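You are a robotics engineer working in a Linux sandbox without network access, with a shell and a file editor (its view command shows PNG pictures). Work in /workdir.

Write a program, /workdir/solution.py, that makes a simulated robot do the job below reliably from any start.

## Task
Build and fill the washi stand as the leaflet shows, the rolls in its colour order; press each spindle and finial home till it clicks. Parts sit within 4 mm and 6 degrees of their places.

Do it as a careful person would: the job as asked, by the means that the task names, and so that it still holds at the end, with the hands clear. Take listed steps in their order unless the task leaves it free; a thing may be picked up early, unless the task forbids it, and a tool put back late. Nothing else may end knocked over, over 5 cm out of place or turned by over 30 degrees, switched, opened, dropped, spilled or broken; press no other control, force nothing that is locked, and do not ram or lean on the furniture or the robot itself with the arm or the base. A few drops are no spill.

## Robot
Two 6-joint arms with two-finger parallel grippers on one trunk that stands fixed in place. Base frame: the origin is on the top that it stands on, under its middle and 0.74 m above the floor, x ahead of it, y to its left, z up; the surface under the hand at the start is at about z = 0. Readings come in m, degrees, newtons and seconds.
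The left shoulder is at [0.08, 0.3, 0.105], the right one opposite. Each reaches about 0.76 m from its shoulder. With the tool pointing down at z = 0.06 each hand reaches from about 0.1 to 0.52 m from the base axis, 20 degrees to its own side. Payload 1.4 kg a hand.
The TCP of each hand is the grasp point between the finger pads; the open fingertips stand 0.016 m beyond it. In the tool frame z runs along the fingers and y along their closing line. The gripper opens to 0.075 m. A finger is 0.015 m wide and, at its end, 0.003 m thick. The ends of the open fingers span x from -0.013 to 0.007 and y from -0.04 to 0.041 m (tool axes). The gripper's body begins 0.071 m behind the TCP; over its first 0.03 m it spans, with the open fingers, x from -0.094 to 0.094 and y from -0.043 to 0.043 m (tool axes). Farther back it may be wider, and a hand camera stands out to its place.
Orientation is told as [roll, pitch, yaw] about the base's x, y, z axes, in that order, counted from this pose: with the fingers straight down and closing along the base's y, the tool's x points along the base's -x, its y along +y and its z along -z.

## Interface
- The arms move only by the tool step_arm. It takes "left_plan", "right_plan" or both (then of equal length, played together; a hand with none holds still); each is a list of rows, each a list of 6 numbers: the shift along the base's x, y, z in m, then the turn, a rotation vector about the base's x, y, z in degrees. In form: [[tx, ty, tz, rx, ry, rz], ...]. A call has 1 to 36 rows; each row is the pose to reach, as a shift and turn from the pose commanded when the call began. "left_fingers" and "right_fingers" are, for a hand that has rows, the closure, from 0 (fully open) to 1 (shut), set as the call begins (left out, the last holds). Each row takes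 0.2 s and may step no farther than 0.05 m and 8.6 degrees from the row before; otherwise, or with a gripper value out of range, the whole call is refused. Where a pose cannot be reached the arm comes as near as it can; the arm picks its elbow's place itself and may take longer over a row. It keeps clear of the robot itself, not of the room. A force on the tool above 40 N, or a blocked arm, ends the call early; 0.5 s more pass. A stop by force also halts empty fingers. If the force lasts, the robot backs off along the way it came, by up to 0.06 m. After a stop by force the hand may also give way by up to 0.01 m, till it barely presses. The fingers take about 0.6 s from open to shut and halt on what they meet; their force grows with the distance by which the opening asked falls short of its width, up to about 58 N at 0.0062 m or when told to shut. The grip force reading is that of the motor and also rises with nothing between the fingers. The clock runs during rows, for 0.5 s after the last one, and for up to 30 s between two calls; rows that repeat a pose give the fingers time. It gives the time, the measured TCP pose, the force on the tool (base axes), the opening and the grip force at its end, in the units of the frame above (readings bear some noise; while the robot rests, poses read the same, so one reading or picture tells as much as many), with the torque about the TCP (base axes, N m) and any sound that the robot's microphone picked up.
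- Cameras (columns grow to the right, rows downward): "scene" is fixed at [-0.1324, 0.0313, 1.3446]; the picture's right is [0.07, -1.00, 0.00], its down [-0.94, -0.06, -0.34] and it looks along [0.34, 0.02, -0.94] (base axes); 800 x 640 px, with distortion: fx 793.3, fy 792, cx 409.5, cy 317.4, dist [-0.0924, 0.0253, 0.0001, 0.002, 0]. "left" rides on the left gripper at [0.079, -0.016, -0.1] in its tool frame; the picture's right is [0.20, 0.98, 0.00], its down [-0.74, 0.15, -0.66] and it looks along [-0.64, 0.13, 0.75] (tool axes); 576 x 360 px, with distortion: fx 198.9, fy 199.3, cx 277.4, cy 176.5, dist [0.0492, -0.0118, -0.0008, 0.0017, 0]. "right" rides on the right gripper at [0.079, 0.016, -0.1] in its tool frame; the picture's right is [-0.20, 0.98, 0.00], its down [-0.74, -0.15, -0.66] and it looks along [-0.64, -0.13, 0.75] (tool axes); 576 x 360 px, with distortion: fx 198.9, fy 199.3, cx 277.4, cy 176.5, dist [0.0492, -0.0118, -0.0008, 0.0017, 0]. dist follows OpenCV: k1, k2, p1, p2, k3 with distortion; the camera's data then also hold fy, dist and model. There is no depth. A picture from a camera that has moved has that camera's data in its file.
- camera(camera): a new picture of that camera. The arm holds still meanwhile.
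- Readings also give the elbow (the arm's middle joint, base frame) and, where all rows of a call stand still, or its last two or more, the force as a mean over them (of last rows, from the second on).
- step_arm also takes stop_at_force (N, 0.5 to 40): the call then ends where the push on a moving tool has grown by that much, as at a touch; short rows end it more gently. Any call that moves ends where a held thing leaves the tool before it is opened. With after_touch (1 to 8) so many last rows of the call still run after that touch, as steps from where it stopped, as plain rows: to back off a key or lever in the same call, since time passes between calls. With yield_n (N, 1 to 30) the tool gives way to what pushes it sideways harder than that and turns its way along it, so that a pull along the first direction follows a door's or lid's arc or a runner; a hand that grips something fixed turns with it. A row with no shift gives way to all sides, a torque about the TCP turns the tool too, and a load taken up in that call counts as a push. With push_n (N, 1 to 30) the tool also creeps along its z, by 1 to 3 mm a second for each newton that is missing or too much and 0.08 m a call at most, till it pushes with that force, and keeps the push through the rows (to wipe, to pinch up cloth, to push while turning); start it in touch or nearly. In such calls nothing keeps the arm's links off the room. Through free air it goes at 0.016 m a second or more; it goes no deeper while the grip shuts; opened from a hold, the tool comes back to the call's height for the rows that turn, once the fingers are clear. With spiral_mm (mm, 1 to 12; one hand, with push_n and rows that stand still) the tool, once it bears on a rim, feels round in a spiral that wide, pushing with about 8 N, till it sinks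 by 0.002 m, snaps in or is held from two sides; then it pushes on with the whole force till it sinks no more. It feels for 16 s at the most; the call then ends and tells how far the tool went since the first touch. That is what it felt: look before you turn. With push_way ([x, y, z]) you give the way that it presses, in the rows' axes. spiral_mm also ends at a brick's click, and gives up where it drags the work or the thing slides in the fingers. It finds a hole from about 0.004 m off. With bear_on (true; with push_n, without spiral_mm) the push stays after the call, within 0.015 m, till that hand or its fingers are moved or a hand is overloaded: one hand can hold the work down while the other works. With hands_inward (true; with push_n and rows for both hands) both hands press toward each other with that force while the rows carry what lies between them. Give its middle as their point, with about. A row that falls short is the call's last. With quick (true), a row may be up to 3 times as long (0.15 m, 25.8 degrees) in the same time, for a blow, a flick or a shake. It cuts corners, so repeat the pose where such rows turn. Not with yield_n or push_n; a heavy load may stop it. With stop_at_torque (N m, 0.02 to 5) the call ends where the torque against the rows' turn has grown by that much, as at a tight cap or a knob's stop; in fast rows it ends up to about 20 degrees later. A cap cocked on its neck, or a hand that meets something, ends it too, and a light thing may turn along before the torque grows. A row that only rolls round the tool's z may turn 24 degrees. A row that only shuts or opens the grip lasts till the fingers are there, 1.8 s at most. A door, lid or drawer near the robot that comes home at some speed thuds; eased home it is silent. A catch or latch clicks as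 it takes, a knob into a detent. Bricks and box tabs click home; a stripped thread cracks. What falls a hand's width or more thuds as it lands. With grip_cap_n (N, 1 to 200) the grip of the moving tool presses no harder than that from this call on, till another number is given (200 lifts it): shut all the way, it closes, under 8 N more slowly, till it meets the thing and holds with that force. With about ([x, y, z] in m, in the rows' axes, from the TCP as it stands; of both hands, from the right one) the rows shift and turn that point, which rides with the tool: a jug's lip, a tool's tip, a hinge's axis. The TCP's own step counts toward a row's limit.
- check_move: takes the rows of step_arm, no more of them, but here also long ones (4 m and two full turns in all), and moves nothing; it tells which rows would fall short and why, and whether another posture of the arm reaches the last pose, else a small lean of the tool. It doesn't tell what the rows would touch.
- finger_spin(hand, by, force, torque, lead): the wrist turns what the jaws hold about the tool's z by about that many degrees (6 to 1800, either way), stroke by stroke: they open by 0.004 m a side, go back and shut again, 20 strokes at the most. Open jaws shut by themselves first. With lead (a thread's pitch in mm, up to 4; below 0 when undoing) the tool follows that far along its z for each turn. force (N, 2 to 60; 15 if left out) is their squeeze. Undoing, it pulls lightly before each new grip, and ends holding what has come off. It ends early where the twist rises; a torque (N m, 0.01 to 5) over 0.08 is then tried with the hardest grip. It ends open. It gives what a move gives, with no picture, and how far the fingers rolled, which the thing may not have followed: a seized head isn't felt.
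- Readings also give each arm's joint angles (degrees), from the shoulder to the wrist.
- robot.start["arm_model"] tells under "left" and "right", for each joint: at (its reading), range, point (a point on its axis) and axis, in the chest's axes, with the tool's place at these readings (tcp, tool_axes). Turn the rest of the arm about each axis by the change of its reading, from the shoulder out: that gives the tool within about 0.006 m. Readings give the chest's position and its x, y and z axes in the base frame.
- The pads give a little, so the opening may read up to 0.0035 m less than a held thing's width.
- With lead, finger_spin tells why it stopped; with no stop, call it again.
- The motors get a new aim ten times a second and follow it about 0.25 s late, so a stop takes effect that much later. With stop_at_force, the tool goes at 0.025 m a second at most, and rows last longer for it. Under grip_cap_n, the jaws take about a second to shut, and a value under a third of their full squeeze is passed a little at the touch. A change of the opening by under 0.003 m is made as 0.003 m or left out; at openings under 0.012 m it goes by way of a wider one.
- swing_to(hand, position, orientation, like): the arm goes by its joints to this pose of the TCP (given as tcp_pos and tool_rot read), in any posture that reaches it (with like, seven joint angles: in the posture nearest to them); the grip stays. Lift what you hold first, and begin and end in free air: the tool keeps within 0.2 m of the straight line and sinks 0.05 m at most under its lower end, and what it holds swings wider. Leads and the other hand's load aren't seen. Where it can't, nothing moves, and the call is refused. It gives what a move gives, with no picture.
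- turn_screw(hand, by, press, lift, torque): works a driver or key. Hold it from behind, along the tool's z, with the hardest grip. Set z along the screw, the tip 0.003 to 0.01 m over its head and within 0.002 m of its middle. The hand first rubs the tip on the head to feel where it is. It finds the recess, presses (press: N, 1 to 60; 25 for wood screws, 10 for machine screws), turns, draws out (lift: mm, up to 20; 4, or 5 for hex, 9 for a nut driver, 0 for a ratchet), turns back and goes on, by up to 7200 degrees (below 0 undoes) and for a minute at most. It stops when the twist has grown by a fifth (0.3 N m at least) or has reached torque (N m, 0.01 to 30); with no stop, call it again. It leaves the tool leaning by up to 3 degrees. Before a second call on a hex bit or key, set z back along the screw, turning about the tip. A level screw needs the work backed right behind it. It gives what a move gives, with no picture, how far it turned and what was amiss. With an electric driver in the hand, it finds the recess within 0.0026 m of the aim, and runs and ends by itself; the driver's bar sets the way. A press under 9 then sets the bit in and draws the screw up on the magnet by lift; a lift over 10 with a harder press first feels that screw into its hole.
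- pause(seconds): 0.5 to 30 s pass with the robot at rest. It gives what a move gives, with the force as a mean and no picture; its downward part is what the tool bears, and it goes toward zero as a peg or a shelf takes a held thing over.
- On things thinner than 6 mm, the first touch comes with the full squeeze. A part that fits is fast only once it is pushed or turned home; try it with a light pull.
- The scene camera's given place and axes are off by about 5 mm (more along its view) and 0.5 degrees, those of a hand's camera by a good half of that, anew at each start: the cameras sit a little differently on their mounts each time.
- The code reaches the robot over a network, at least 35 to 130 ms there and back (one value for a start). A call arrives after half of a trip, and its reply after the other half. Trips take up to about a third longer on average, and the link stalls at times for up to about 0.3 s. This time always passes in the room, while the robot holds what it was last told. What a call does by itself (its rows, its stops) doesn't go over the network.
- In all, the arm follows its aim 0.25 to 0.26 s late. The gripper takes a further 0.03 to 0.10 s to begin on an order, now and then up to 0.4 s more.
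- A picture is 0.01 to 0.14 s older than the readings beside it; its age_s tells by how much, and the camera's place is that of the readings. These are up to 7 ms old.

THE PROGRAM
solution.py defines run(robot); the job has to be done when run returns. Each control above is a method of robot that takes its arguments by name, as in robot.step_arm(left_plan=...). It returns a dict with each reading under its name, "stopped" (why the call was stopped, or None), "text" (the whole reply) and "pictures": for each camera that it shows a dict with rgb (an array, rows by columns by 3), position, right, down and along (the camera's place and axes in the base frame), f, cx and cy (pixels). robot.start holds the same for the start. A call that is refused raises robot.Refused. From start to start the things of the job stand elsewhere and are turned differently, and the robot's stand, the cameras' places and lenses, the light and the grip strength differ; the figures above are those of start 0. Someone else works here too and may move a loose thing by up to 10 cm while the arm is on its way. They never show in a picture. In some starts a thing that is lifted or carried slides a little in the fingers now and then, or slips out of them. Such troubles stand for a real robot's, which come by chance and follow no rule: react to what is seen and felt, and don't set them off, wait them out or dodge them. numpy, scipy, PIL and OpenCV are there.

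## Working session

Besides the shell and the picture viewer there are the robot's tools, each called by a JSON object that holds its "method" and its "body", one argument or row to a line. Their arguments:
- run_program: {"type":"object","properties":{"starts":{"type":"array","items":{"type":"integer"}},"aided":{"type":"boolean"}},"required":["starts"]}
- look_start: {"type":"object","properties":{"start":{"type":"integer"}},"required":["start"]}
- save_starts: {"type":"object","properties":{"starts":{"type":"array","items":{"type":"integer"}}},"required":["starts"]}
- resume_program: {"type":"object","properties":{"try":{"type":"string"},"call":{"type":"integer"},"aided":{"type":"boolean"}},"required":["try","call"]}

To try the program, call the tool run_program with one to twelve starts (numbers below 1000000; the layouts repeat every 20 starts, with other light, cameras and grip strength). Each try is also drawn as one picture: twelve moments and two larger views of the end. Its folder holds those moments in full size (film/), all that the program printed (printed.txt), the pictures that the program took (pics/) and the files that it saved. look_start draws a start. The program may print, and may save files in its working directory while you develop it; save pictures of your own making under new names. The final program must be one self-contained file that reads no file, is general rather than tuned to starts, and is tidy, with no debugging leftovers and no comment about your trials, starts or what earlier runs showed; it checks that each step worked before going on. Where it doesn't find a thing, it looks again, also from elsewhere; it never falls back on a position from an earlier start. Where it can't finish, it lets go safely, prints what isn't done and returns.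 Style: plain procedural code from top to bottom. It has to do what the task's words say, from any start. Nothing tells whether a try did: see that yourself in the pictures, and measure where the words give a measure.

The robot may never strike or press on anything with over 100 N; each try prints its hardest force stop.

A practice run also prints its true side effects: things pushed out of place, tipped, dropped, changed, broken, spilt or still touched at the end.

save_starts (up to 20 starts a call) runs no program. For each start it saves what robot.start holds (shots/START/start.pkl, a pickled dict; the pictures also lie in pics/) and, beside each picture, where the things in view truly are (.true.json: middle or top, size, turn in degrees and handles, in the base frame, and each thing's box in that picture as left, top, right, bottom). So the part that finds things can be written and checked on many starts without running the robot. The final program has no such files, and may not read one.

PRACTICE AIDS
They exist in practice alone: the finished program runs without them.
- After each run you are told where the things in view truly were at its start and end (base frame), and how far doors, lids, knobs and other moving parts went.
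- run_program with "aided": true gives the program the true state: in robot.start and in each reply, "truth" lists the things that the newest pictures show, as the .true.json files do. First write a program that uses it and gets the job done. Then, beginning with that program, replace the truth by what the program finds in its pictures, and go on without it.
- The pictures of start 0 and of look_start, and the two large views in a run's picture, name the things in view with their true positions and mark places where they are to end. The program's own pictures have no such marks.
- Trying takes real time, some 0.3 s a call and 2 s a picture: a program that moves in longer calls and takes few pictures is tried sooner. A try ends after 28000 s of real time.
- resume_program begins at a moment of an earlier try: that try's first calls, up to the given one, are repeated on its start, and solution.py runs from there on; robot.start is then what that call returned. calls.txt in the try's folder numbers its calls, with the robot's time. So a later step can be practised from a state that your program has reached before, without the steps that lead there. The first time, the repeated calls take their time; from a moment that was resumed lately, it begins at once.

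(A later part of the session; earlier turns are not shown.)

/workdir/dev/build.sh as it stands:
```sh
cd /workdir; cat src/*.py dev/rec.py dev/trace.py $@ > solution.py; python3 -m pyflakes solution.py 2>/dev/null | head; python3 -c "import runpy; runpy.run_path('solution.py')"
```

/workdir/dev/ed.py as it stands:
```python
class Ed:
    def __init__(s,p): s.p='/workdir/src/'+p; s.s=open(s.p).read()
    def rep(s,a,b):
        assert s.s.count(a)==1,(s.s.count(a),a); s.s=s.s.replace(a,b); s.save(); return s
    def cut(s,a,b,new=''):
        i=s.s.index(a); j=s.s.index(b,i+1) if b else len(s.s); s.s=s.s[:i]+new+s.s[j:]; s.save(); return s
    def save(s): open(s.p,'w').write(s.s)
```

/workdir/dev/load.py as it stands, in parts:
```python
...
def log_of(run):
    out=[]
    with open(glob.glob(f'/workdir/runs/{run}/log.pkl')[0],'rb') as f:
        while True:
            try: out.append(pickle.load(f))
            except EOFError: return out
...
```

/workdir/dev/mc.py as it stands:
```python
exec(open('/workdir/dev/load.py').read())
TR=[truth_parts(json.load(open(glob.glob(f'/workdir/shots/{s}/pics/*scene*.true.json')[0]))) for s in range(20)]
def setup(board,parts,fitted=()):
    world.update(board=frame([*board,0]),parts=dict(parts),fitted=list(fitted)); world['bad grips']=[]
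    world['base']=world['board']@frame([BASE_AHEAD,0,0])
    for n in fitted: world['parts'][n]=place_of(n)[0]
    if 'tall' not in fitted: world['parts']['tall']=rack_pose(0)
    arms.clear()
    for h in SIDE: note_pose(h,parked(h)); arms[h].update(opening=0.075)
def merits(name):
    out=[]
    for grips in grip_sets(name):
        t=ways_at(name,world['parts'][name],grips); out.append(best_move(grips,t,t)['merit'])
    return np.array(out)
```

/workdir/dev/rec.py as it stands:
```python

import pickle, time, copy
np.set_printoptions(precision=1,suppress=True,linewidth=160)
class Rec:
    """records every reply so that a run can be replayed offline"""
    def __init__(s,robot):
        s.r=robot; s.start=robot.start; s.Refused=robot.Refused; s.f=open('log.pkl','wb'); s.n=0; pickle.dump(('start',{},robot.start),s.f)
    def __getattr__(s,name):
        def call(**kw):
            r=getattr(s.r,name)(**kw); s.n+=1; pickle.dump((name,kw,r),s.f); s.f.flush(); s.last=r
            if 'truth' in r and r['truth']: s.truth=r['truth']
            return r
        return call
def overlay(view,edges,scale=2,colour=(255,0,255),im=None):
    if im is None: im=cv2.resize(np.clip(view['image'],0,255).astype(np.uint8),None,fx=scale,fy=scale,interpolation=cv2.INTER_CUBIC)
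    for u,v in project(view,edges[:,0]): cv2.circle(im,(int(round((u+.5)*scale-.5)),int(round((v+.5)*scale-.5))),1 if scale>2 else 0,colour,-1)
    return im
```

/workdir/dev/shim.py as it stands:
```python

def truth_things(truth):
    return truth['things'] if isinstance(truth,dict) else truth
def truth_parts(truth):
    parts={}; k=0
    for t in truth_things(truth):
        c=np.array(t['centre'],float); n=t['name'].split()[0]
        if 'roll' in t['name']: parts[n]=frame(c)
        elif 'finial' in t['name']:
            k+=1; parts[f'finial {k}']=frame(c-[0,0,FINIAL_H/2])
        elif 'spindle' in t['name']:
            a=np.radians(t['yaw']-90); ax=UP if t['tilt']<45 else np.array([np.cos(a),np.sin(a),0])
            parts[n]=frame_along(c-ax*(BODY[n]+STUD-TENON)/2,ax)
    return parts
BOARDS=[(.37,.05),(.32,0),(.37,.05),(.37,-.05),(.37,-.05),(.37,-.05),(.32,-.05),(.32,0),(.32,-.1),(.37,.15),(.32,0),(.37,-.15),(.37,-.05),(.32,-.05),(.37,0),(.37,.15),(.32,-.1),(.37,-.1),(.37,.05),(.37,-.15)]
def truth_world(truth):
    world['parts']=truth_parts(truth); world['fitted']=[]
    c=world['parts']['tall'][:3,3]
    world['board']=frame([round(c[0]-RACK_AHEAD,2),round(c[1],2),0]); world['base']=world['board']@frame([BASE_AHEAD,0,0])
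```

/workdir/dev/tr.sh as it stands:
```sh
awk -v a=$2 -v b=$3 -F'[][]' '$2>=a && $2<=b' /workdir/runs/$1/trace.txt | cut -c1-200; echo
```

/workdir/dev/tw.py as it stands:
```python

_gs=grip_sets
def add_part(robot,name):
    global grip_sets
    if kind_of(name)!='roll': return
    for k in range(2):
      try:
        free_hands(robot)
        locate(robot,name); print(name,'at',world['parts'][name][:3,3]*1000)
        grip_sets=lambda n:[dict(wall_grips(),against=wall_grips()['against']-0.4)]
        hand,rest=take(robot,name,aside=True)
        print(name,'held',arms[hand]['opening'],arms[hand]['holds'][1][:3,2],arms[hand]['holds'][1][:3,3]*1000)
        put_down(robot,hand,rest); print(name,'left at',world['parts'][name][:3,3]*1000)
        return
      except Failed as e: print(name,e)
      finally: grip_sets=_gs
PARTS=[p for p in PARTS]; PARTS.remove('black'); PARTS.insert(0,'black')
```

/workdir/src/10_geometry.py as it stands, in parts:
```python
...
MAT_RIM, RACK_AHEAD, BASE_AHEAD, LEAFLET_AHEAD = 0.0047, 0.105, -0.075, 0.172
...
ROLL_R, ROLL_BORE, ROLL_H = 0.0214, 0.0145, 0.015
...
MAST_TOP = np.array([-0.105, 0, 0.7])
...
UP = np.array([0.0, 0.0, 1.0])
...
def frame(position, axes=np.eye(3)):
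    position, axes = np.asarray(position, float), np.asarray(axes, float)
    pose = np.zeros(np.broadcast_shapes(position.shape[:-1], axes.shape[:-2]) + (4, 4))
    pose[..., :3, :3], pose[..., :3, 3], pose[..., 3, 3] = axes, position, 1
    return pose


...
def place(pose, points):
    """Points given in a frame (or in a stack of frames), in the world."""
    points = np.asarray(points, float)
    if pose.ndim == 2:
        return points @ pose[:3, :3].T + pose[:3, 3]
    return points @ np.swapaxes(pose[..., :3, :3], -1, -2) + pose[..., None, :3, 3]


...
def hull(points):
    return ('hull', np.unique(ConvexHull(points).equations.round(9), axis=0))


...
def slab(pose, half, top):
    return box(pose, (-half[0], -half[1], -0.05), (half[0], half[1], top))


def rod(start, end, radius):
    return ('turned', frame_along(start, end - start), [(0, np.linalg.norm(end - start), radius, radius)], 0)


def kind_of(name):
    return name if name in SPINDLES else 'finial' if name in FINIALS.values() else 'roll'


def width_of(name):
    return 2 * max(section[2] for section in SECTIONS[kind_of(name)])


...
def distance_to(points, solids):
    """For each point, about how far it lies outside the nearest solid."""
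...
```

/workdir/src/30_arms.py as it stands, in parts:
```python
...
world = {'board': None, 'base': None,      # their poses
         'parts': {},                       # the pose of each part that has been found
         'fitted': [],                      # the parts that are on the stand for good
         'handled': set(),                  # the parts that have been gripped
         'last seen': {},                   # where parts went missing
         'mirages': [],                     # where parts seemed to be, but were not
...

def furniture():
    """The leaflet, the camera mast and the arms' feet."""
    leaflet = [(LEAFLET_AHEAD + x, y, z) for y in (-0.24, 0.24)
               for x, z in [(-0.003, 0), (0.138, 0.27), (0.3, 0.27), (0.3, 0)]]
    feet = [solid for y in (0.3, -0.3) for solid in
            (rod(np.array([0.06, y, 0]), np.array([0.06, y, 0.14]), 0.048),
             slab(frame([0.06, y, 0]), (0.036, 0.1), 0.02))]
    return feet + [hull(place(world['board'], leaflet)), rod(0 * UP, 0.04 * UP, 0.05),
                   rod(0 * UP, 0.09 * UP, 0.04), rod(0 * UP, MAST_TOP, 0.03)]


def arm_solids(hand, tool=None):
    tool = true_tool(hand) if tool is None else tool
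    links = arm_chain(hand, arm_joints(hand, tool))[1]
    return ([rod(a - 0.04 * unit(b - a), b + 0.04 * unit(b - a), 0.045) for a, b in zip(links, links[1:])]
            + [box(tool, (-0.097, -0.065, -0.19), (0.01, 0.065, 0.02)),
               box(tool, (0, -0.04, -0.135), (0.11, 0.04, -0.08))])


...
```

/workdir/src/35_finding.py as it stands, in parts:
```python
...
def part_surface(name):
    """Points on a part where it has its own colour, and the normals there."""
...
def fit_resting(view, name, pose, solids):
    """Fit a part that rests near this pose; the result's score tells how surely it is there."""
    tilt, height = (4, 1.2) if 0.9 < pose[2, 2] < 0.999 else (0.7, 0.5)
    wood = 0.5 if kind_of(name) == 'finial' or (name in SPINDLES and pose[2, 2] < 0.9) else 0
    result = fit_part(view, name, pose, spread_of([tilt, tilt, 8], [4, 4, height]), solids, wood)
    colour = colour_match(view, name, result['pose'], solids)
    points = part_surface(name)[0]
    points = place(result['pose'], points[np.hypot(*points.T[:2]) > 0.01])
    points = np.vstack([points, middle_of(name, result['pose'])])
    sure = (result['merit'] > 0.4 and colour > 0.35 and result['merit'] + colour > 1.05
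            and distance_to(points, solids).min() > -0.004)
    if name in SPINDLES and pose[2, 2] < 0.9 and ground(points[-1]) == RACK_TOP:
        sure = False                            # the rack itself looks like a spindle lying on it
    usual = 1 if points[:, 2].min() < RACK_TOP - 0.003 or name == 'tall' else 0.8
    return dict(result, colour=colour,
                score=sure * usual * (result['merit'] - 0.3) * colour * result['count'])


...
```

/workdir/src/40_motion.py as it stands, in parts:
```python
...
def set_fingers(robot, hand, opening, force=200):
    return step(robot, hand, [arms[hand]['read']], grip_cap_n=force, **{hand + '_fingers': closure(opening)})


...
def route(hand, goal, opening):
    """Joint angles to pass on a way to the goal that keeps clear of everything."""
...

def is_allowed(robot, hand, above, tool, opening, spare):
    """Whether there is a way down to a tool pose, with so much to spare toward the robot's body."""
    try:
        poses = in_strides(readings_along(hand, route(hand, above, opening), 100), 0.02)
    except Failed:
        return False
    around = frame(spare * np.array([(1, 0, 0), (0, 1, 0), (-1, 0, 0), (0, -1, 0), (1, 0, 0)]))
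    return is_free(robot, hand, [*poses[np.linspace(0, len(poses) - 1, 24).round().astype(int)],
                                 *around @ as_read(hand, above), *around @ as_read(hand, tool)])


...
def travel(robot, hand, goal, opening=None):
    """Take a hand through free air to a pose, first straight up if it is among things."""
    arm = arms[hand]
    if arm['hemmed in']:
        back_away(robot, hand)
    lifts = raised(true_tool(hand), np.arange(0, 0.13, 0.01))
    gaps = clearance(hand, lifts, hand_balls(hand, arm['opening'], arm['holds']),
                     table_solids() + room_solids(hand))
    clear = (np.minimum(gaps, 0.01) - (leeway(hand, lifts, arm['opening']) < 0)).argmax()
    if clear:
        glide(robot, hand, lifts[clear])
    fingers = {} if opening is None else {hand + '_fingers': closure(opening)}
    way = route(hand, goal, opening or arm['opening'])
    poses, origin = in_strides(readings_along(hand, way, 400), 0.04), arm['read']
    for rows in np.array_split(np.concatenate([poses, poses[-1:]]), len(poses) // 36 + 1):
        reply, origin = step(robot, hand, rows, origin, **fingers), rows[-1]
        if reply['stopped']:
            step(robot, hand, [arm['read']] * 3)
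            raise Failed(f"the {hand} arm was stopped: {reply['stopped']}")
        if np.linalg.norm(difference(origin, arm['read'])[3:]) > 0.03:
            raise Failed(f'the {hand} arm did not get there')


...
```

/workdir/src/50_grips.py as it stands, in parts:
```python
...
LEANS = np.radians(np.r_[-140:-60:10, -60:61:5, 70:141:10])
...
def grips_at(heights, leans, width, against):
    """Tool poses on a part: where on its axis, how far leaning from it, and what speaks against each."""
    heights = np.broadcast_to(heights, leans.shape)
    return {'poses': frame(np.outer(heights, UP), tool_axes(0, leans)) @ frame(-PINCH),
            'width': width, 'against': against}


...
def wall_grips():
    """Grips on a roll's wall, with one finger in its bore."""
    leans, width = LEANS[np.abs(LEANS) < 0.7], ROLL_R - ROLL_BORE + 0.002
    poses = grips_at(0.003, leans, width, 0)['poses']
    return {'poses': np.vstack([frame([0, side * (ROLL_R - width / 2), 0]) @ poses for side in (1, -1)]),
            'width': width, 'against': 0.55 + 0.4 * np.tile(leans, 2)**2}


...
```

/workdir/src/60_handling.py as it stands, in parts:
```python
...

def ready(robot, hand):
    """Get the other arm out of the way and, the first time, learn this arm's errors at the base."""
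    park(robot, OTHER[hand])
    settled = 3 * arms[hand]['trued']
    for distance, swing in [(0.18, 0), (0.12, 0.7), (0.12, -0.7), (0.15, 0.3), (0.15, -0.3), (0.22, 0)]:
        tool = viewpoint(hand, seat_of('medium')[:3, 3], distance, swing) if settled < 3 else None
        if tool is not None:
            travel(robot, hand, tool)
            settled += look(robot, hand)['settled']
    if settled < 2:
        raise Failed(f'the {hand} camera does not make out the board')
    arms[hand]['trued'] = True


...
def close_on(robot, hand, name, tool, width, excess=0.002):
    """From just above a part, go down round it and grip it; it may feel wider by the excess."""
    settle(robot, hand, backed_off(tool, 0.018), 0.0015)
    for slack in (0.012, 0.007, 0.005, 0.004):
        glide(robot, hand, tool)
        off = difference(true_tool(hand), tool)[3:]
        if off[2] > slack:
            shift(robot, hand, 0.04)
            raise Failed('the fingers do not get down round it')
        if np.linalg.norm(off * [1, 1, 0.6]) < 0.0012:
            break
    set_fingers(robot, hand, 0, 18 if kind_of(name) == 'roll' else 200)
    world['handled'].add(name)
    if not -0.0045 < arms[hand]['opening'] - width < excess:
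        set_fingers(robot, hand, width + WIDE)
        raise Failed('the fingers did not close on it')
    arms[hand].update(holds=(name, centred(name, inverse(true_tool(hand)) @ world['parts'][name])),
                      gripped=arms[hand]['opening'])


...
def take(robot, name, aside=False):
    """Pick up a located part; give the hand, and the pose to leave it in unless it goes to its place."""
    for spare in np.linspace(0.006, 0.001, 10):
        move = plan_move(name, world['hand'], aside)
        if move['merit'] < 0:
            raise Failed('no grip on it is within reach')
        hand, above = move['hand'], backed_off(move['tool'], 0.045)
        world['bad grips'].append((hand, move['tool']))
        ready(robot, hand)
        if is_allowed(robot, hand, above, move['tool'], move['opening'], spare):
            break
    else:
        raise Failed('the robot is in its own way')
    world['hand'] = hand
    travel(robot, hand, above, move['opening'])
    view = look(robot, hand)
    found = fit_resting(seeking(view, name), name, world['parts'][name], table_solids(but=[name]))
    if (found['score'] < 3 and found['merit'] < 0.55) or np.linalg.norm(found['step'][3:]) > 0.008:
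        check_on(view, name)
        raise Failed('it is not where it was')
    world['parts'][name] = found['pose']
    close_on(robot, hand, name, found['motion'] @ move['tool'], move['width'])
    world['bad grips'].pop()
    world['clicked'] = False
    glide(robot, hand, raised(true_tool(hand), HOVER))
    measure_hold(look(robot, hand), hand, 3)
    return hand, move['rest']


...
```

```bash
cd /workdir; export OMP_NUM_THREADS=1 OPENBLAS_NUM_THREADS=1; cat > /tmp/g7.py <<'E'
exec(open('dev/load.py').read())
for run in ['022_start56','022_start19']:
    L=log_of(run)
    print([(n,r[k[:-8]+'_width'],r[k[:-8]+'_grasp_force'],r[k[:-8]+'_wrist_force']) for n,(name,kw,r) in enumerate(L) for k in kw if k.endswith('_fingers') and kw[k]==1])
L=log_of('022_start56')
for n in list(range(19,27))+list(range(42,54)):
    name,kw,r=L[n]
    if name!='step_arm': continue
    print(n,np.round(np.array(kw['right_plan'][-1][:3])*1000,1),kw.get('right_fingers'),r['right_tcp_pos'],r['right_wrist_force'],r['right_width'],r['right_grasp_force'],' | '.join(l for l in r['text'].split('\n') if 'meet' in l or 'stop' in l)[:200])
E
python3 /tmp/g7.py; ls runs/022_start56/pics | head -20
```

```text
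[(24, 0.012, 9.4, [-0.3, -1.2, 0.5]), (50, 0.0154, 14.8, [-5.7, -1.8, 18.1]), (66, 0.0137, 14.4, [-3.1, -0.1, 6.1]), (78, 0.0115, 19.0, [0.5, -1.3, 0.6]), (93, 0.0103, 26.4, [-0.4, 0.1, 2.5]), (117, 0.0125, 17.0, [1.0, 0.9, 7.3]), (129, 0.0103, 22.4, [-0.7, -0.7, 1.5]), (149, 0.0127, 14.5, [0.5, -1.5, -0.3]), (164, 0.012, 17.9, [0.6, 0.4, 0.1]), (177, 0.0096, 25.9, [-0.1, -0.3, 0.4]), (194, 0.0096, 28.7, [-0.1, -1.0, -0.3]), (215, 0.0091, 31.0, [0.3, 0.8, -0.2]), (234, 0.0096, 23.1, [0.8, -0.3, 1.1]), (258, 0.0108, 23.4, [5.6, 8.1, 2.3])]
[(47, 0.0116, 21.5, [2.7, -0.6, 1.7]), (58, 0.0097, 23.7, [0.0, -0.4, 0.8]), (75, 0.01, 23.2, [0.9, 0.5, 0.9]), (94, 0.0127, 13.6, [1.0, 1.4, 2.0]), (110, 0.0092, 26.8, [0.2, 1.0, 0.5]), (126, 0.0097, 25.3, [-0.8, -0.4, -0.7]), (143, 0.0095, 28.8, [0.0, 0.2, -0.1]), (161, 0.0103, 24.1, [-1.7, 0.2, -0.4]), (182, 0.0132, 16.6, [-1.7, -2.4, 3.9]), (196, 0.0132, 16.3, [0.5, -2.6, 3.3]), (206, 0.0105, 20.6, [-0.3, 1.1, 1.6]), (230, 0.0089, 30.2, [0.8, 0.0, 0.3])]
19 [ 11.6   4.5 -39.6] 0.6679999999999999 [0.0391, -0.1574, 0.0689] [-1.8, 2.8, 1.2] 0.025 0.1 
21 [ -0.7   3.3 -28. ] None [0.0374, -0.1531, 0.0418] [0.1, -0.1, 1.4] 0.025 0.0 
22 [ 1.9 -2.5 -1.4] None [0.0392, -0.1559, 0.0393] [-1.2, 1.1, -0.1] 0.025 0.1 
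23 [  0.    0.5 -16.9] None [0.0383, -0.1551, 0.023] [0.9, -0.6, 2.4] 0.025 0.1 
24 [0. 0. 0.] 1.0 [0.0391, -0.1559, 0.024] [-0.3, -1.2, 0.5] 0.012 9.4 stops so far: 1, the hardest at 40 N | stopped in row 1 (right hand): the force on the tool passed its limit at 40 N (the readings are from after the stop); the commanded pose is now the measured one
25 [0. 0. 0.] 0.6679999999999999 [0.0389, -0.1557, 0.0239] [1.1, -0.3, -0.7] 0.0252 0.1 stops so far: 1, the hardest at 40 N
26 [ 0.1 -0.2 20.1] None [0.039, -0.1568, 0.0422] [0.8, -0.7, -1.4] 0.0252 0.0 stops so far: 1, the hardest at 40 N
43 [-188.1  245.1  -94.7] 0.6679999999999999 [0.0306, -0.1534, 0.0743] [-1.3, 2.2, 1.9] 0.025 0.1 right hand out of reach, approached as far as the arm can: row 31 (row 31: the arm would meet the robot's body; short by 0.008 m and 4.0 degrees) | stops so far: 1, the hardest at 40 N
45 [ -1.    1.1 -34.8] None [0.0299, -0.152, 0.0408] [-0.3, 0.0, 1.4] 0.025 0.1 stops so far: 1, the hardest at 40 N
46 [  0.2  -0.6 -19.4] None [0.031, -0.1529, 0.0266] [-1.9, 0.4, 6.5] 0.025 0.0 stops so far: 1, the hardest at 40 N
47 [-0.9  0.3 -5.1] None [0.0303, -0.1525, 0.0262] [-1.9, -0.4, 11.5] 0.025 0.1 stops so far: 1, the hardest at 40 N
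48 [-0.2 -0.1 -4.7] None [0.0302, -0.1523, 0.0259] [-3.9, -0.4, 15.9] 0.025 0.2 stops so far: 1, the hardest at 40 N
49 [-0.1 -0.3 -4.4] None [0.0304, -0.1524, 0.0253] [-5.3, -1.1, 18.9] 0.025 0.4 stops so far: 1, the hardest at 40 N
50 [0. 0. 0.] 1.0 [0.0319, -0.1558, 0.0242] [-5.7, -1.8, 18.1] 0.0154 14.8 stops so far: 1, the hardest at 40 N
51 [0. 0. 0.] 0.6679999999999999 [0.0354, -0.1563, 0.0282] [-1.9, 1.3, 0.4] 0.0235 0.1 stops so far: 2, the hardest at 40 N | stopped in row 1 (right hand): the force on the tool passed its limit at 40 N (the readings are from after the stop); the commanded pose is now the measured one
52 [ 0.1 -0.2 20.1] None [0.0342, -0.1549, 0.0442] [-0.9, 1.0, -1.6] 0.0163 0.0 stops so far: 2, the hardest at 40 N
53 [314.4 -34.5  69.5] 0.0 [0.0605, -0.1219, 0.0772] [-1.1, -0.8, 0.7] 0.0749 0.0 right hand out of reach, approached as far as the arm can: row 6 (row 6: the arm would meet the robot's body; short by 0.005 m and 3.0 degrees) | stops so far: 2, the hardest at 40 N
000_left.json
000_left.png
000_right.json
000_right.png
000_scene.json
000_scene.png
004_scene.json
004_scene.png
006_right.json
006_right.png
009_right.json
009_right.png
011_right.json
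011_right.png
014_right.json
014_right.png
026_right.json
026_right.png
036_right.json
036_right.png
```

```bash
cd /workdir; export OMP_NUM_THREADS=1 OPENBLAS_NUM_THREADS=1; for r in 022_start56 022_start19; do grep -E "plan|gripped|not close" runs/$r/trace.txt | grep -B1 -E "gripped|not close" | grep -v "^--" | paste - - | sed -E 's/at \[.*lean/lean/' | cut -c1-150; done
```

```text
[17]  plan black 0.50 right lean -5 w9 o25 RELAY	[25] !! black the fingers did not close on it
[40]  plan black 0.20 right lean -20 w9 o25 RELAY	[51] !! black the fingers did not close on it
[57]  plan pink 0.50 right lean -25 w9 o25 RELAY	[67] !! pink the fingers did not close on it
[70]  plan red 0.50 left lean -5 w9 o25 RELAY	[79] !! red the fingers did not close on it
[83]  plan red 0.50 left lean 10 w9 o25 RELAY	[93]   gripped red 0.0103 off [-0.7 -0.3  1.3]
[108]  plan orange 0.43 right lean -15 w9 o25 RELAY	[118] !! orange the fingers did not close on it
[121]  plan orange 0.50 left lean 15 w9 o25 RELAY	[129]   gripped orange 0.0103 off [ 0.1 -0.6  0.6]
[139]  plan yellow 0.50 right lean -0 w9 o25 RELAY	[150] !! yellow the fingers did not close on it
[154]  plan yellow 0.50 right lean 0 w9 o25 RELAY	[165] !! yellow the fingers did not close on it
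[168]  plan green 0.50 right lean 10 w9 o25 RELAY	[177]   gripped green 0.0096 off [ 0.2 -0.5  1.7]
[188]  plan teal 0.50 right lean 10 w9 o25 RELAY	[194]   gripped teal 0.0096 off [0.6 1.4 2. ]
[206]  plan blue 0.50 left lean -0 w9 o25 RELAY	[215]   gripped blue 0.0091 off [ 0.6 -0.2  1.1]
[226]  plan purple 0.50 right lean -0 w9 o25 RELAY	[234]   gripped purple 0.0096 off [-1.   1.8 -1.1]
[246]  plan white 0.50 right lean 15 w9 o25 RELAY	[258]   gripped white 0.0108 off [-0.1  1.4  1.2]
[41]  plan black 0.50 right lean 0 w9 o25 RELAY	[48] !! black the fingers did not close on it
[51]  plan black 0.50 right lean 5 w9 o25 RELAY	[58]   gripped black 0.0097 off [-0.6  0.2 -0.9]
[69]  plan pink 0.50 right lean 10 w9 o25 RELAY	[75]   gripped pink 0.01 off [0.9 0.5 0.4]
[86]  plan red 0.50 right lean -10 w9 o25 RELAY	[95] !! red the fingers did not close on it
[99]  plan red 0.50 right lean 10 w9 o25 RELAY	[110]   gripped red 0.0092 off [-0.2  0.  -1.1]
[120]  plan orange 0.50 right lean 10 w9 o25 RELAY	[126]   gripped orange 0.0097 off [0.3 0.  0.5]
[137]  plan yellow 0.50 left lean 10 w9 o25 RELAY	[143]   gripped yellow 0.0095 off [-0.1  0.5  1.4]
[154]  plan green 0.50 right lean 10 w9 o25 RELAY	[161]   gripped green 0.0103 off [0.6 0.5 2.2]
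[172]  plan teal 0.50 right lean -20 w9 o25 RELAY	[183] !! teal the fingers did not close on it
[186]  plan teal 0.50 left lean -20 w9 o25 RELAY	[197] !! teal the fingers did not close on it
[200]  plan blue 0.50 left lean -15 w9 o25 RELAY	[206]   gripped blue 0.0105 off [-1.1  1.2 -2.5]
[222]  plan purple 0.50 right lean 10 w9 o25 RELAY	[230]   gripped purple 0.0089 off [0.2 0.3 0.1]
```

```bash
cd /workdir; export OMP_NUM_THREADS=1 OPENBLAS_NUM_THREADS=1; cat > /tmp/e7.py <<'E'
exec(open('/workdir/dev/ed.py').read())
e=Ed('50_grips.py')
e.rep('''    leans, width = LEANS[np.abs(LEANS) < 0.7], ROLL_R - ROLL_BORE + 0.002
    poses = grips_at(0.003, leans, width, 0)['poses']
''','''    leans, width = np.radians(np.arange(5, 41, 5)), ROLL_R - ROLL_BORE + 0.003
    poses = grips_at(0.004, leans, width, 0)['poses']
''').rep("'against': 0.55 + 0.4 * np.tile(leans, 2)**2}","'against': 0.65}")
e=Ed('60_handling.py')
e.rep('''    set_fingers(robot, hand, 0, 18 if kind_of(name) == 'roll' else 200)
''','''    set_fingers(robot, hand, 0, 200 if kind_of(name) != 'roll' else 18 if width == width_of(name) else 7)
''')
e.rep('''        ready(robot, hand)
        if is_allowed(''','''        ready(robot, hand)
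        set_fingers(robot, hand, move['opening'])
        if is_allowed(''')
e.rep("travel(robot, hand, above, move['opening'])","travel(robot, hand, above)")
e.rep("move['tool'], move['opening'], spare):","move['tool'], spare):")
e=Ed('40_motion.py')
e.rep("def is_allowed(robot, hand, above, tool, opening, spare):","def is_allowed(robot, hand, above, tool, spare):")
e.rep("route(hand, above, opening), 100)","route(hand, above, 0), 100)")
e.rep("way = route(hand, goal, opening or arm['opening'])","way = route(hand, goal, opening or 0)")
e=Ed('35_finding.py')
e.rep("distance_to(points, solids).min() > -0.004)","distance_to(points, solids + furniture()).min() > -0.004)")
E
python3 /tmp/e7.py; sed -i "s/against=wall_grips()\['against'\]-0.4/against=0.2/" dev/tw.py; bash dev/build.sh dev/tw.py; cat > /tmp/g8.py <<'E'
exec(open('/workdir/dev/mc.py').read())
t=time.time()
setup(BOARDS[0],TR[0])
for _ in range(100): furniture()
print((time.time()-t)/100)
for s in range(20):
    setup(BOARDS[s],TR[s]); o=[]
    for n,P in TR[s].items():
        d=distance_to(place(P,part_surface(n)[0]),furniture()).min()
        if d<0.03: o.append((n,round(d*1000)))
    print(s,o)
E
python3 /tmp/g8.py
```

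```text
0.0006173038482666015
0 [('green', 26)]
1 [('green', 18), ('short', 15), ('medium', 6)]
2 [('orange', 29), ('teal', 24)]
3 [('green', 29)]
4 [('green', 26)]
5 [('teal', 24)]
6 []
7 [('purple', 29)]
8 [('orange', 20)]
9 [('teal', 20)]
10 []
11 []
12 [('purple', 28), ('finial 3', 20)]
13 [('red', 17), ('blue', 30), ('medium', 6)]
14 [('short', 17)]
15 [('white', 20)]
16 [('orange', -1), ('green', 20), ('black', 4), ('short', 19)]
17 [('teal', 27), ('finial 3', 27)]
18 [('red', 15), ('short', 14)]
19 [('short', 7), ('medium', 24)]
```

```bash
cd /workdir; export OMP_NUM_THREADS=1 OPENBLAS_NUM_THREADS=1; cat > /tmp/e8.py <<'E'
exec(open('/workdir/dev/ed.py').read())
e=Ed('30_arms.py')
e.cut('def furniture():','def arm_solids','''def leaflet():
    """The leaflet on its easel behind the board."""
    return hull(place(world['board'], [(LEAFLET_AHEAD + x, y, z) for y in (-0.24, 0.24)
                                       for x, z in [(-0.003, 0), (0.138, 0.27), (0.3, 0.27), (0.3, 0)]]))


def furniture():
    """The leaflet, the camera mast and the arms' feet."""
    mast = [rod(0 * UP, 0.04 * UP, 0.05), rod(0 * UP, 0.09 * UP, 0.04), rod(0 * UP, MAST_TOP, 0.03)]
    feet = [solid for y in (0.3, -0.3) for solid in
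            (rod(np.array([0.06, y, 0]), np.array([0.06, y, 0.14]), 0.048),
             slab(frame([0.06, y, 0]), (0.036, 0.1), 0.02))]
    return [leaflet()] + mast + feet


''')
e=Ed('35_finding.py')
e.rep("solids + furniture()).min()","solids + [leaflet()]).min()")
E
python3 /tmp/e8.py; bash dev/build.sh dev/tw.py
```

```text
(no output)
```

{"method": "run_program", "body": {
  "starts": [56,19],
  "aided": true
}}

```text
start 56: the program ran to its end; ended at 381 s after 236 calls; force stops 0; side effects: none; picture: runs/023_start56/film.png
truly, at the start (base frame, m): pink washi roll middle [0.364, -0.186, 0.015], turned -105.0 degrees; red washi roll middle [0.145, -0.042, 0.012], turned 133.0 degrees; orange washi roll middle [0.113, -0.19, 0.008], turned -66.0 degrees; yellow washi roll middle [0.152, 0.115, 0.013], turned 69.0 degrees; green washi roll middle [0.451, -0.294, 0.015], turned -77.0 degrees; teal washi roll middle [0.334, -0.028, 0.015], turned -26.0 degrees; blue washi roll middle [0.374, 0.257, 0.011], turned -58.0 degrees; purple washi roll middle [0.214, -0.424, 0.015], turned -78.0 degrees; black washi roll middle [0.036, -0.175, 0.008], turned -8.0 degrees; white washi roll middle [0.334, 0.107, 0.015], turned -163.0 degrees; short beech spindle middle [0.464, -0.062, 0.02], turned 180.0 degrees; walnut finial middle [0.448, 0.253, 0.015], turned -73.0 degrees; medium beech spindle middle [0.394, 0.089, 0.02], turned 171.0 degrees; walnut finial middle [0.292, -0.489, 0.012], turned -148.0 degrees; tall beech spindle middle [0.425, -0.1, 0.06], turned 90.0 degrees; walnut finial middle [0.357, 0.04, 0.019], turned 11.0 degrees
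truly, at the end (base frame, m): pink washi roll middle [0.253, -0.299, 0.015], turned -152.0 degrees; red washi roll middle [0.351, -0.298, 0.015], turned 118.0 degrees; orange washi roll middle [0.233, 0.082, 0.015], turned -59.0 degrees; yellow washi roll middle [0.332, -0.399, 0.015], turned 49.0 degrees; green washi roll middle [0.354, -0.098, 0.015], turned -36.0 degrees; teal washi roll middle [0.412, 0.178, 0.015], turned 6.0 degrees; blue washi roll middle [0.332, 0.199, 0.015], turned 6.0 degrees; purple washi roll middle [0.234, -0.399, 0.015], turned -68.0 degrees; black washi roll middle [0.253, 0.18, 0.015], turned 81.0 degrees; white washi roll middle [0.313, 0.119, 0.015], turned -170.0 degrees; short beech spindle middle [0.465, -0.062, 0.02], turned 2.0 degrees; walnut finial middle [0.448, 0.253, 0.015], turned -73.0 degrees; medium beech spindle middle [0.394, 0.085, 0.02], turned -92.0 degrees; walnut finial middle [0.292, -0.489, 0.012], turned -148.0 degrees; tall beech spindle middle [0.425, -0.1, 0.06], turned 91.0 degrees; walnut finial middle [0.357, 0.04, 0.019], turned 11.0 degrees
[11] black at [  22.9 -173.8    7.8]
[31] black it slipped from the fingers
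[37] black at [  23.2 -170.5    7.6]
[47] black held 0.0108 [-0.3  0.  -0.9] [ -1.9 -16.7  13.8]
[53] black left at [240.  181.5  14.5]
[55] pink at [ 353.1 -184.4   14.5]
[65] pink held 0.0084 [-0.3  0.  -0.9] [  0.9 -16.4  15.2]
[72] pink left at [ 240.  -298.5   14.5]
[74] red at [132.6 -40.8  11.8]
[84] red held 0.0094 [-0.3 -0.  -1. ] [-1.4 16.3 13.1]
[91] red left at [ 340.  -298.5   14.5]
[93] orange at [ 100.5 -189.4    7.8]
[105] orange held 0.0101 [-0.3  0.  -0.9] [ -1.3 -16.   12.4]
[111] orange left at [220.   81.5  14.5]
[113] yellow at [139.8 115.7  12.4]
[126] yellow held 0.011 [-0.3 -0.  -1. ] [-2.1 16.1 12.7]
[132] yellow left at [ 320.  -398.5   14.5]
[134] green at [ 440.5 -292.4   14.5]
[146] green held 0.0084 [-0.3 -0.  -0.9] [ 0.9 16.9 17.6]
[152] green left at [340.  -98.5  14.5]
[154] teal at [322.5 -26.5  14.6]
[164] teal held 0.0089 [-0.3  0.  -0.9] [ -1.3 -16.7  16. ]
[170] teal left at [400.  181.5  14.5]
[172] blue at [362.  259.6  11.2]
[185] blue held 0.0089 [-0.3 -0.  -1. ] [ 0.3 16.8 15.9]
[191] blue left at [320.  201.5  14.5]
[194] purple at [ 203.  -422.8   15.9]
[206] purple held 0.0089 [-0.3  0.  -0.9] [  0.1 -16.4  14.1]
[213] purple left at [ 220.  -398.5   14.5]
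[216] white at [321.8 108.7  14.8]
[227] white held 0.0094 [-0.3  0.  -0.9] [ -1.4 -16.3  12.4]
[235] white left at [300.  121.5  14.5]
[235] The stand is built and filled.

start 19: the program ran to its end; ended at 355 s after 228 calls; force stops 0; side effects: none; picture: runs/023_start19/film.png
truly, at the start (base frame, m): pink washi roll middle [0.431, -0.209, 0.015], turned -141.0 degrees; red washi roll middle [0.343, 0.076, 0.015], turned -38.0 degrees; orange washi roll middle [0.311, -0.387, 0.015], turned 78.0 degrees; yellow washi roll middle [0.348, 0.195, 0.013], turned -175.0 degrees; green washi roll middle [0.46, -0.359, 0.015], turned -97.0 degrees; teal washi roll middle [0.411, -0.056, 0.015], turned -68.0 degrees; blue washi roll middle [0.279, 0.196, 0.013], turned 118.0 degrees; purple washi roll middle [0.419, -0.511, 0.011], turned -135.0 degrees; black washi roll middle [0.179, -0.321, 0.008], turned 135.0 degrees; white washi roll middle [0.468, 0.056, 0.015], turned -122.0 degrees; short beech spindle middle [0.52, -0.08, 0.02], turned 140.0 degrees; walnut finial middle [0.217, 0.135, 0.019], turned 84.0 degrees; medium beech spindle middle [0.493, -0.274, 0.02], turned -131.0 degrees; tall beech spindle middle [0.475, -0.15, 0.06], turned 90.0 degrees; walnut finial middle [0.427, -0.119, 0.019], turned 153.0 degrees; tape project board middle [0.37, -0.15, 0.012], turned -90.0 degrees
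truly, at the end (base frame, m): pink washi roll middle [0.163, -0.07, 0.008], turned -121.0 degrees; red washi roll middle [0.363, 0.071, 0.015], turned -42.0 degrees; orange washi roll middle [0.303, -0.349, 0.015], turned 74.0 degrees; yellow washi roll middle [0.42, 0.151, 0.015], turned -113.0 degrees; green washi roll middle [0.422, -0.351, 0.015], turned -83.0 degrees; teal washi roll middle [0.361, -0.429, 0.015], turned -122.0 degrees; blue washi roll middle [0.298, 0.152, 0.015], turned 154.0 degrees; purple washi roll middle [0.4, 0.008, 0.015], turned -51.0 degrees; black washi roll middle [0.264, 0.051, 0.015], turned -107.0 degrees; white washi roll middle [0.381, -0.072, 0.015], turned -118.0 degrees; short beech spindle middle [0.521, -0.08, 0.02], turned -26.0 degrees; walnut finial middle [0.217, 0.135, 0.019], turned 84.0 degrees; medium beech spindle middle [0.492, -0.277, 0.02], turned -107.0 degrees; walnut finial middle [0.226, -0.504, 0.015], turned 11.0 degrees; tall beech spindle middle [0.475, -0.15, 0.06], turned 90.0 degrees; walnut finial middle [0.427, -0.119, 0.019], turned 153.0 degrees
[29] black at [ 176.2 -332.5    7.6]
[38] black held 0.0097 [-0.2  0.  -1. ] [ -2.  -16.4  14. ]
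[44] black left at [260.   40.8  14.5]
[46] pink at [ 428.9 -218.7   14.6]
[50] pink it is not where it was
[52] pink at [ 377.6 -184.2   14.6]
[62] pink held 0.0095 [-0.3  0.  -0.9] [  0.1 -16.9  14.6]
[69] pink left at [160.  -79.2   7.5]
[72] red at [339.7  67.2  14.6]
[86] red held 0.01 [-0.3  0.  -0.9] [ -0.7 -16.3  12.5]
[92] red left at [360.   60.8  14.5]
[94] orange at [ 308.9 -396.9   14.5]
[103] orange held 0.01 [-0.3  0.  -0.9] [ -0.2 -16.8  13.8]
[109] orange left at [ 300.  -359.2   14.5]
[112] yellow at [345.1 186.8  13.9]
[123] yellow held 0.0089 [-0.3  0.  -0.9] [ -0.3 -16.3  14.2]
[129] yellow left at [420.  140.8  14.5]
[132] green at [ 457.9 -367.7   14.7]
[141] green held 0.0089 [-0.3 -0.  -0.9] [ 0.  16.9 16.2]
[147] green left at [ 420.  -359.2   14.5]
[149] teal at [408.2 -64.8  14.5]
[159] teal held 0.0097 [-0.3 -0.  -0.9] [-0.6 16.4 14.1]
[165] teal left at [ 360.  -439.2   14.5]
[168] blue at [275.  187.6  13. ]
[177] blue held 0.0092 [-0.4  0.  -0.9] [ -0.4 -16.2  14.7]
[184] blue left at [300.  140.8  14.5]
[187] purple at [ 420.6 -522.     7.5]
[199] purple held 0.01 [-0.4 -0.  -0.9] [-2.2 16.6 14. ]
[205] purple left at [400.    0.8  14.5]
[208] white at [464.8  47.7  14.7]
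[220] white held 0.0086 [-0.4 -0.  -0.9] [ 0.4 16.4 16.7]
[227] white left at [380.  -79.2  14.5]
[227] The stand is built and filled.
```

```bash
cd /workdir; export OMP_NUM_THREADS=1 OPENBLAS_NUM_THREADS=1; bash dev/tr.sh 023_start56 10 48 | cut -c1-220; python3 - <<'E'
exec(open('dev/load.py').read())
L=log_of('023_start56')
for n in list(range(20,36)):
    name,kw,r=L[n]
    if name!='step_arm': continue
    h='right' if 'right_plan' in kw else 'left'
    print(n,np.round(np.array(kw[h+'_plan'][-1][:3])*1000,1),kw.get(h+'_fingers'),r[h+'_tcp_pos'],r[h+'_wrist_force'],r[h+'_width'],r[h+'_grasp_force'],' | '.join(l for l in r['text'].split('\n') if 'meet' in l or 'stop' in l)[:200])
E
bash dev/build.sh
```

```text
[11]    look r 379/0.89 0.8d 1.7mm stand 245/0.97 
[11]    spot right  ['black', 'orange'] missing []
[11] !! black at [  22.9 -173.8    7.8]
[11]  plan black 0.50 left at [  22.9 -173.8    7.8] ax [0.0, -0.0, 1.0] lean 25 w10 o26 RELAY
[14]    look l 506/0.74 2.9d 23.5mm stand 245/0.97 
[16]    look l 643/0.83 0.1d 7.7mm stand 245/0.97 
[18]    look l 546/0.76 0.8d 1.7mm stand 245/0.97 
[20]   NOT ALLOWED left hand would fall short: row 33, 34 (row 33: the arm would meet the robot's body; short by 0.006 m and 0.0 degrees; no clear posture reaches the last pose from here; it does with
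[20]  plan black 0.46 right at [  22.9 -173.8    7.8] ax [0.0, -0.0, 1.0] lean 20 w10 o26 RELAY
[25]    look r 176/0.78 0.6d 3.2mm stand 33/0.90 
[25]    refit 79 m0.91 c0.93 [-0.9 -0.4  0.1]
[30]   gripped black 0.0098 off [ 0.1 -0.5  0.2]
[31] !! black it slipped from the fingers
[34]    look l 234/0.97 0.3d 3.8mm stand 111/0.94 
[34]    spot left  ['black'] missing []
[37]    look r 396/0.79 0.5d 2.3mm stand 193/0.90 
[37]    spot right  ['black', 'orange'] missing []
[37] !! black at [  23.2 -170.5    7.6]
[37]  plan black 0.50 right at [  23.2 -170.5    7.6] ax [0.0, 0.0, 1.0] lean 20 w10 o26 RELAY
[41]    look r 178/0.80 0.4d 1.9mm stand 33/0.89 
[41]    refit 82 m0.93 c0.92 [-1.2 -0.8  0.3]
[45]   gripped black 0.011 off [0.2 0.1 0.2]
[47]    look r 149/0.85 0.2d 1.2mm stand 34/0.88 
[47]    hold 99 m0.84/0.86 s0.92 shift 1.4
[47] !! black held 0.0108 [-0.3  0.  -0.9] [ -1.9 -16.7  13.8]

21 [-33.4 399.9  15. ] None [0.2332, 0.3498, 0.1565] [1.5, -0.6, 1.2] 0.0259 0.0 
22 [0. 0. 0.] 0.6546666666666667 [0.22, -0.4007, 0.1595] [0.5, -0.9, -0.1] 0.0262 0.0 
24 [-201.6  241.6  -92.3] None [0.0171, -0.1586, 0.0662] [2.8, -0.6, -2.1] 0.0262 0.0 
26 [  1.2   2.4 -24. ] None [0.019, -0.1567, 0.0437] [-0.8, -0.4, 0.6] 0.0262 0.1 
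27 [-0.5 -0.3 -2.6] None [0.0187, -0.1578, 0.0405] [0.4, -0.6, 0.7] 0.0262 0.1 
28 [ -0.3   1.1 -17.6] None [0.0189, -0.1553, 0.0235] [-1.1, 0.4, 1.1] 0.0262 0.0 
29 [-0.5 -1.6 -0.8] None [0.0188, -0.1566, 0.0226] [0.7, 0.4, 1.3] 0.0262 0.0 
30 [0. 0. 0.] 1.0 [0.0183, -0.1564, 0.0225] [0.1, -0.8, 1.4] 0.0098 6.4 
31 [ 0.4 -1.  55.1] None [0.0189, -0.1592, 0.0764] [0.5, -1.2, -0.8] 0.0 26.9 stopped in row 4 (right hand): the held thing left the tool; the commanded pose is now the measured one
32 [ 200.9 -241.1   81.2] None [0.2185, -0.4004, 0.1567] [0.2, 0.8, -0.5] 0.0 27.6 
33 [-136.6 -454.2   -8.6] 0.0 [0.0964, -0.1035, 0.1478] [-1.0, 0.6, -0.7] 0.0746 0.0 
35 [141.7 454.3   8.7] None [0.2391, 0.3499, 0.1561] [0.9, -0.5, 0.8] 0.0746 0.0 
```

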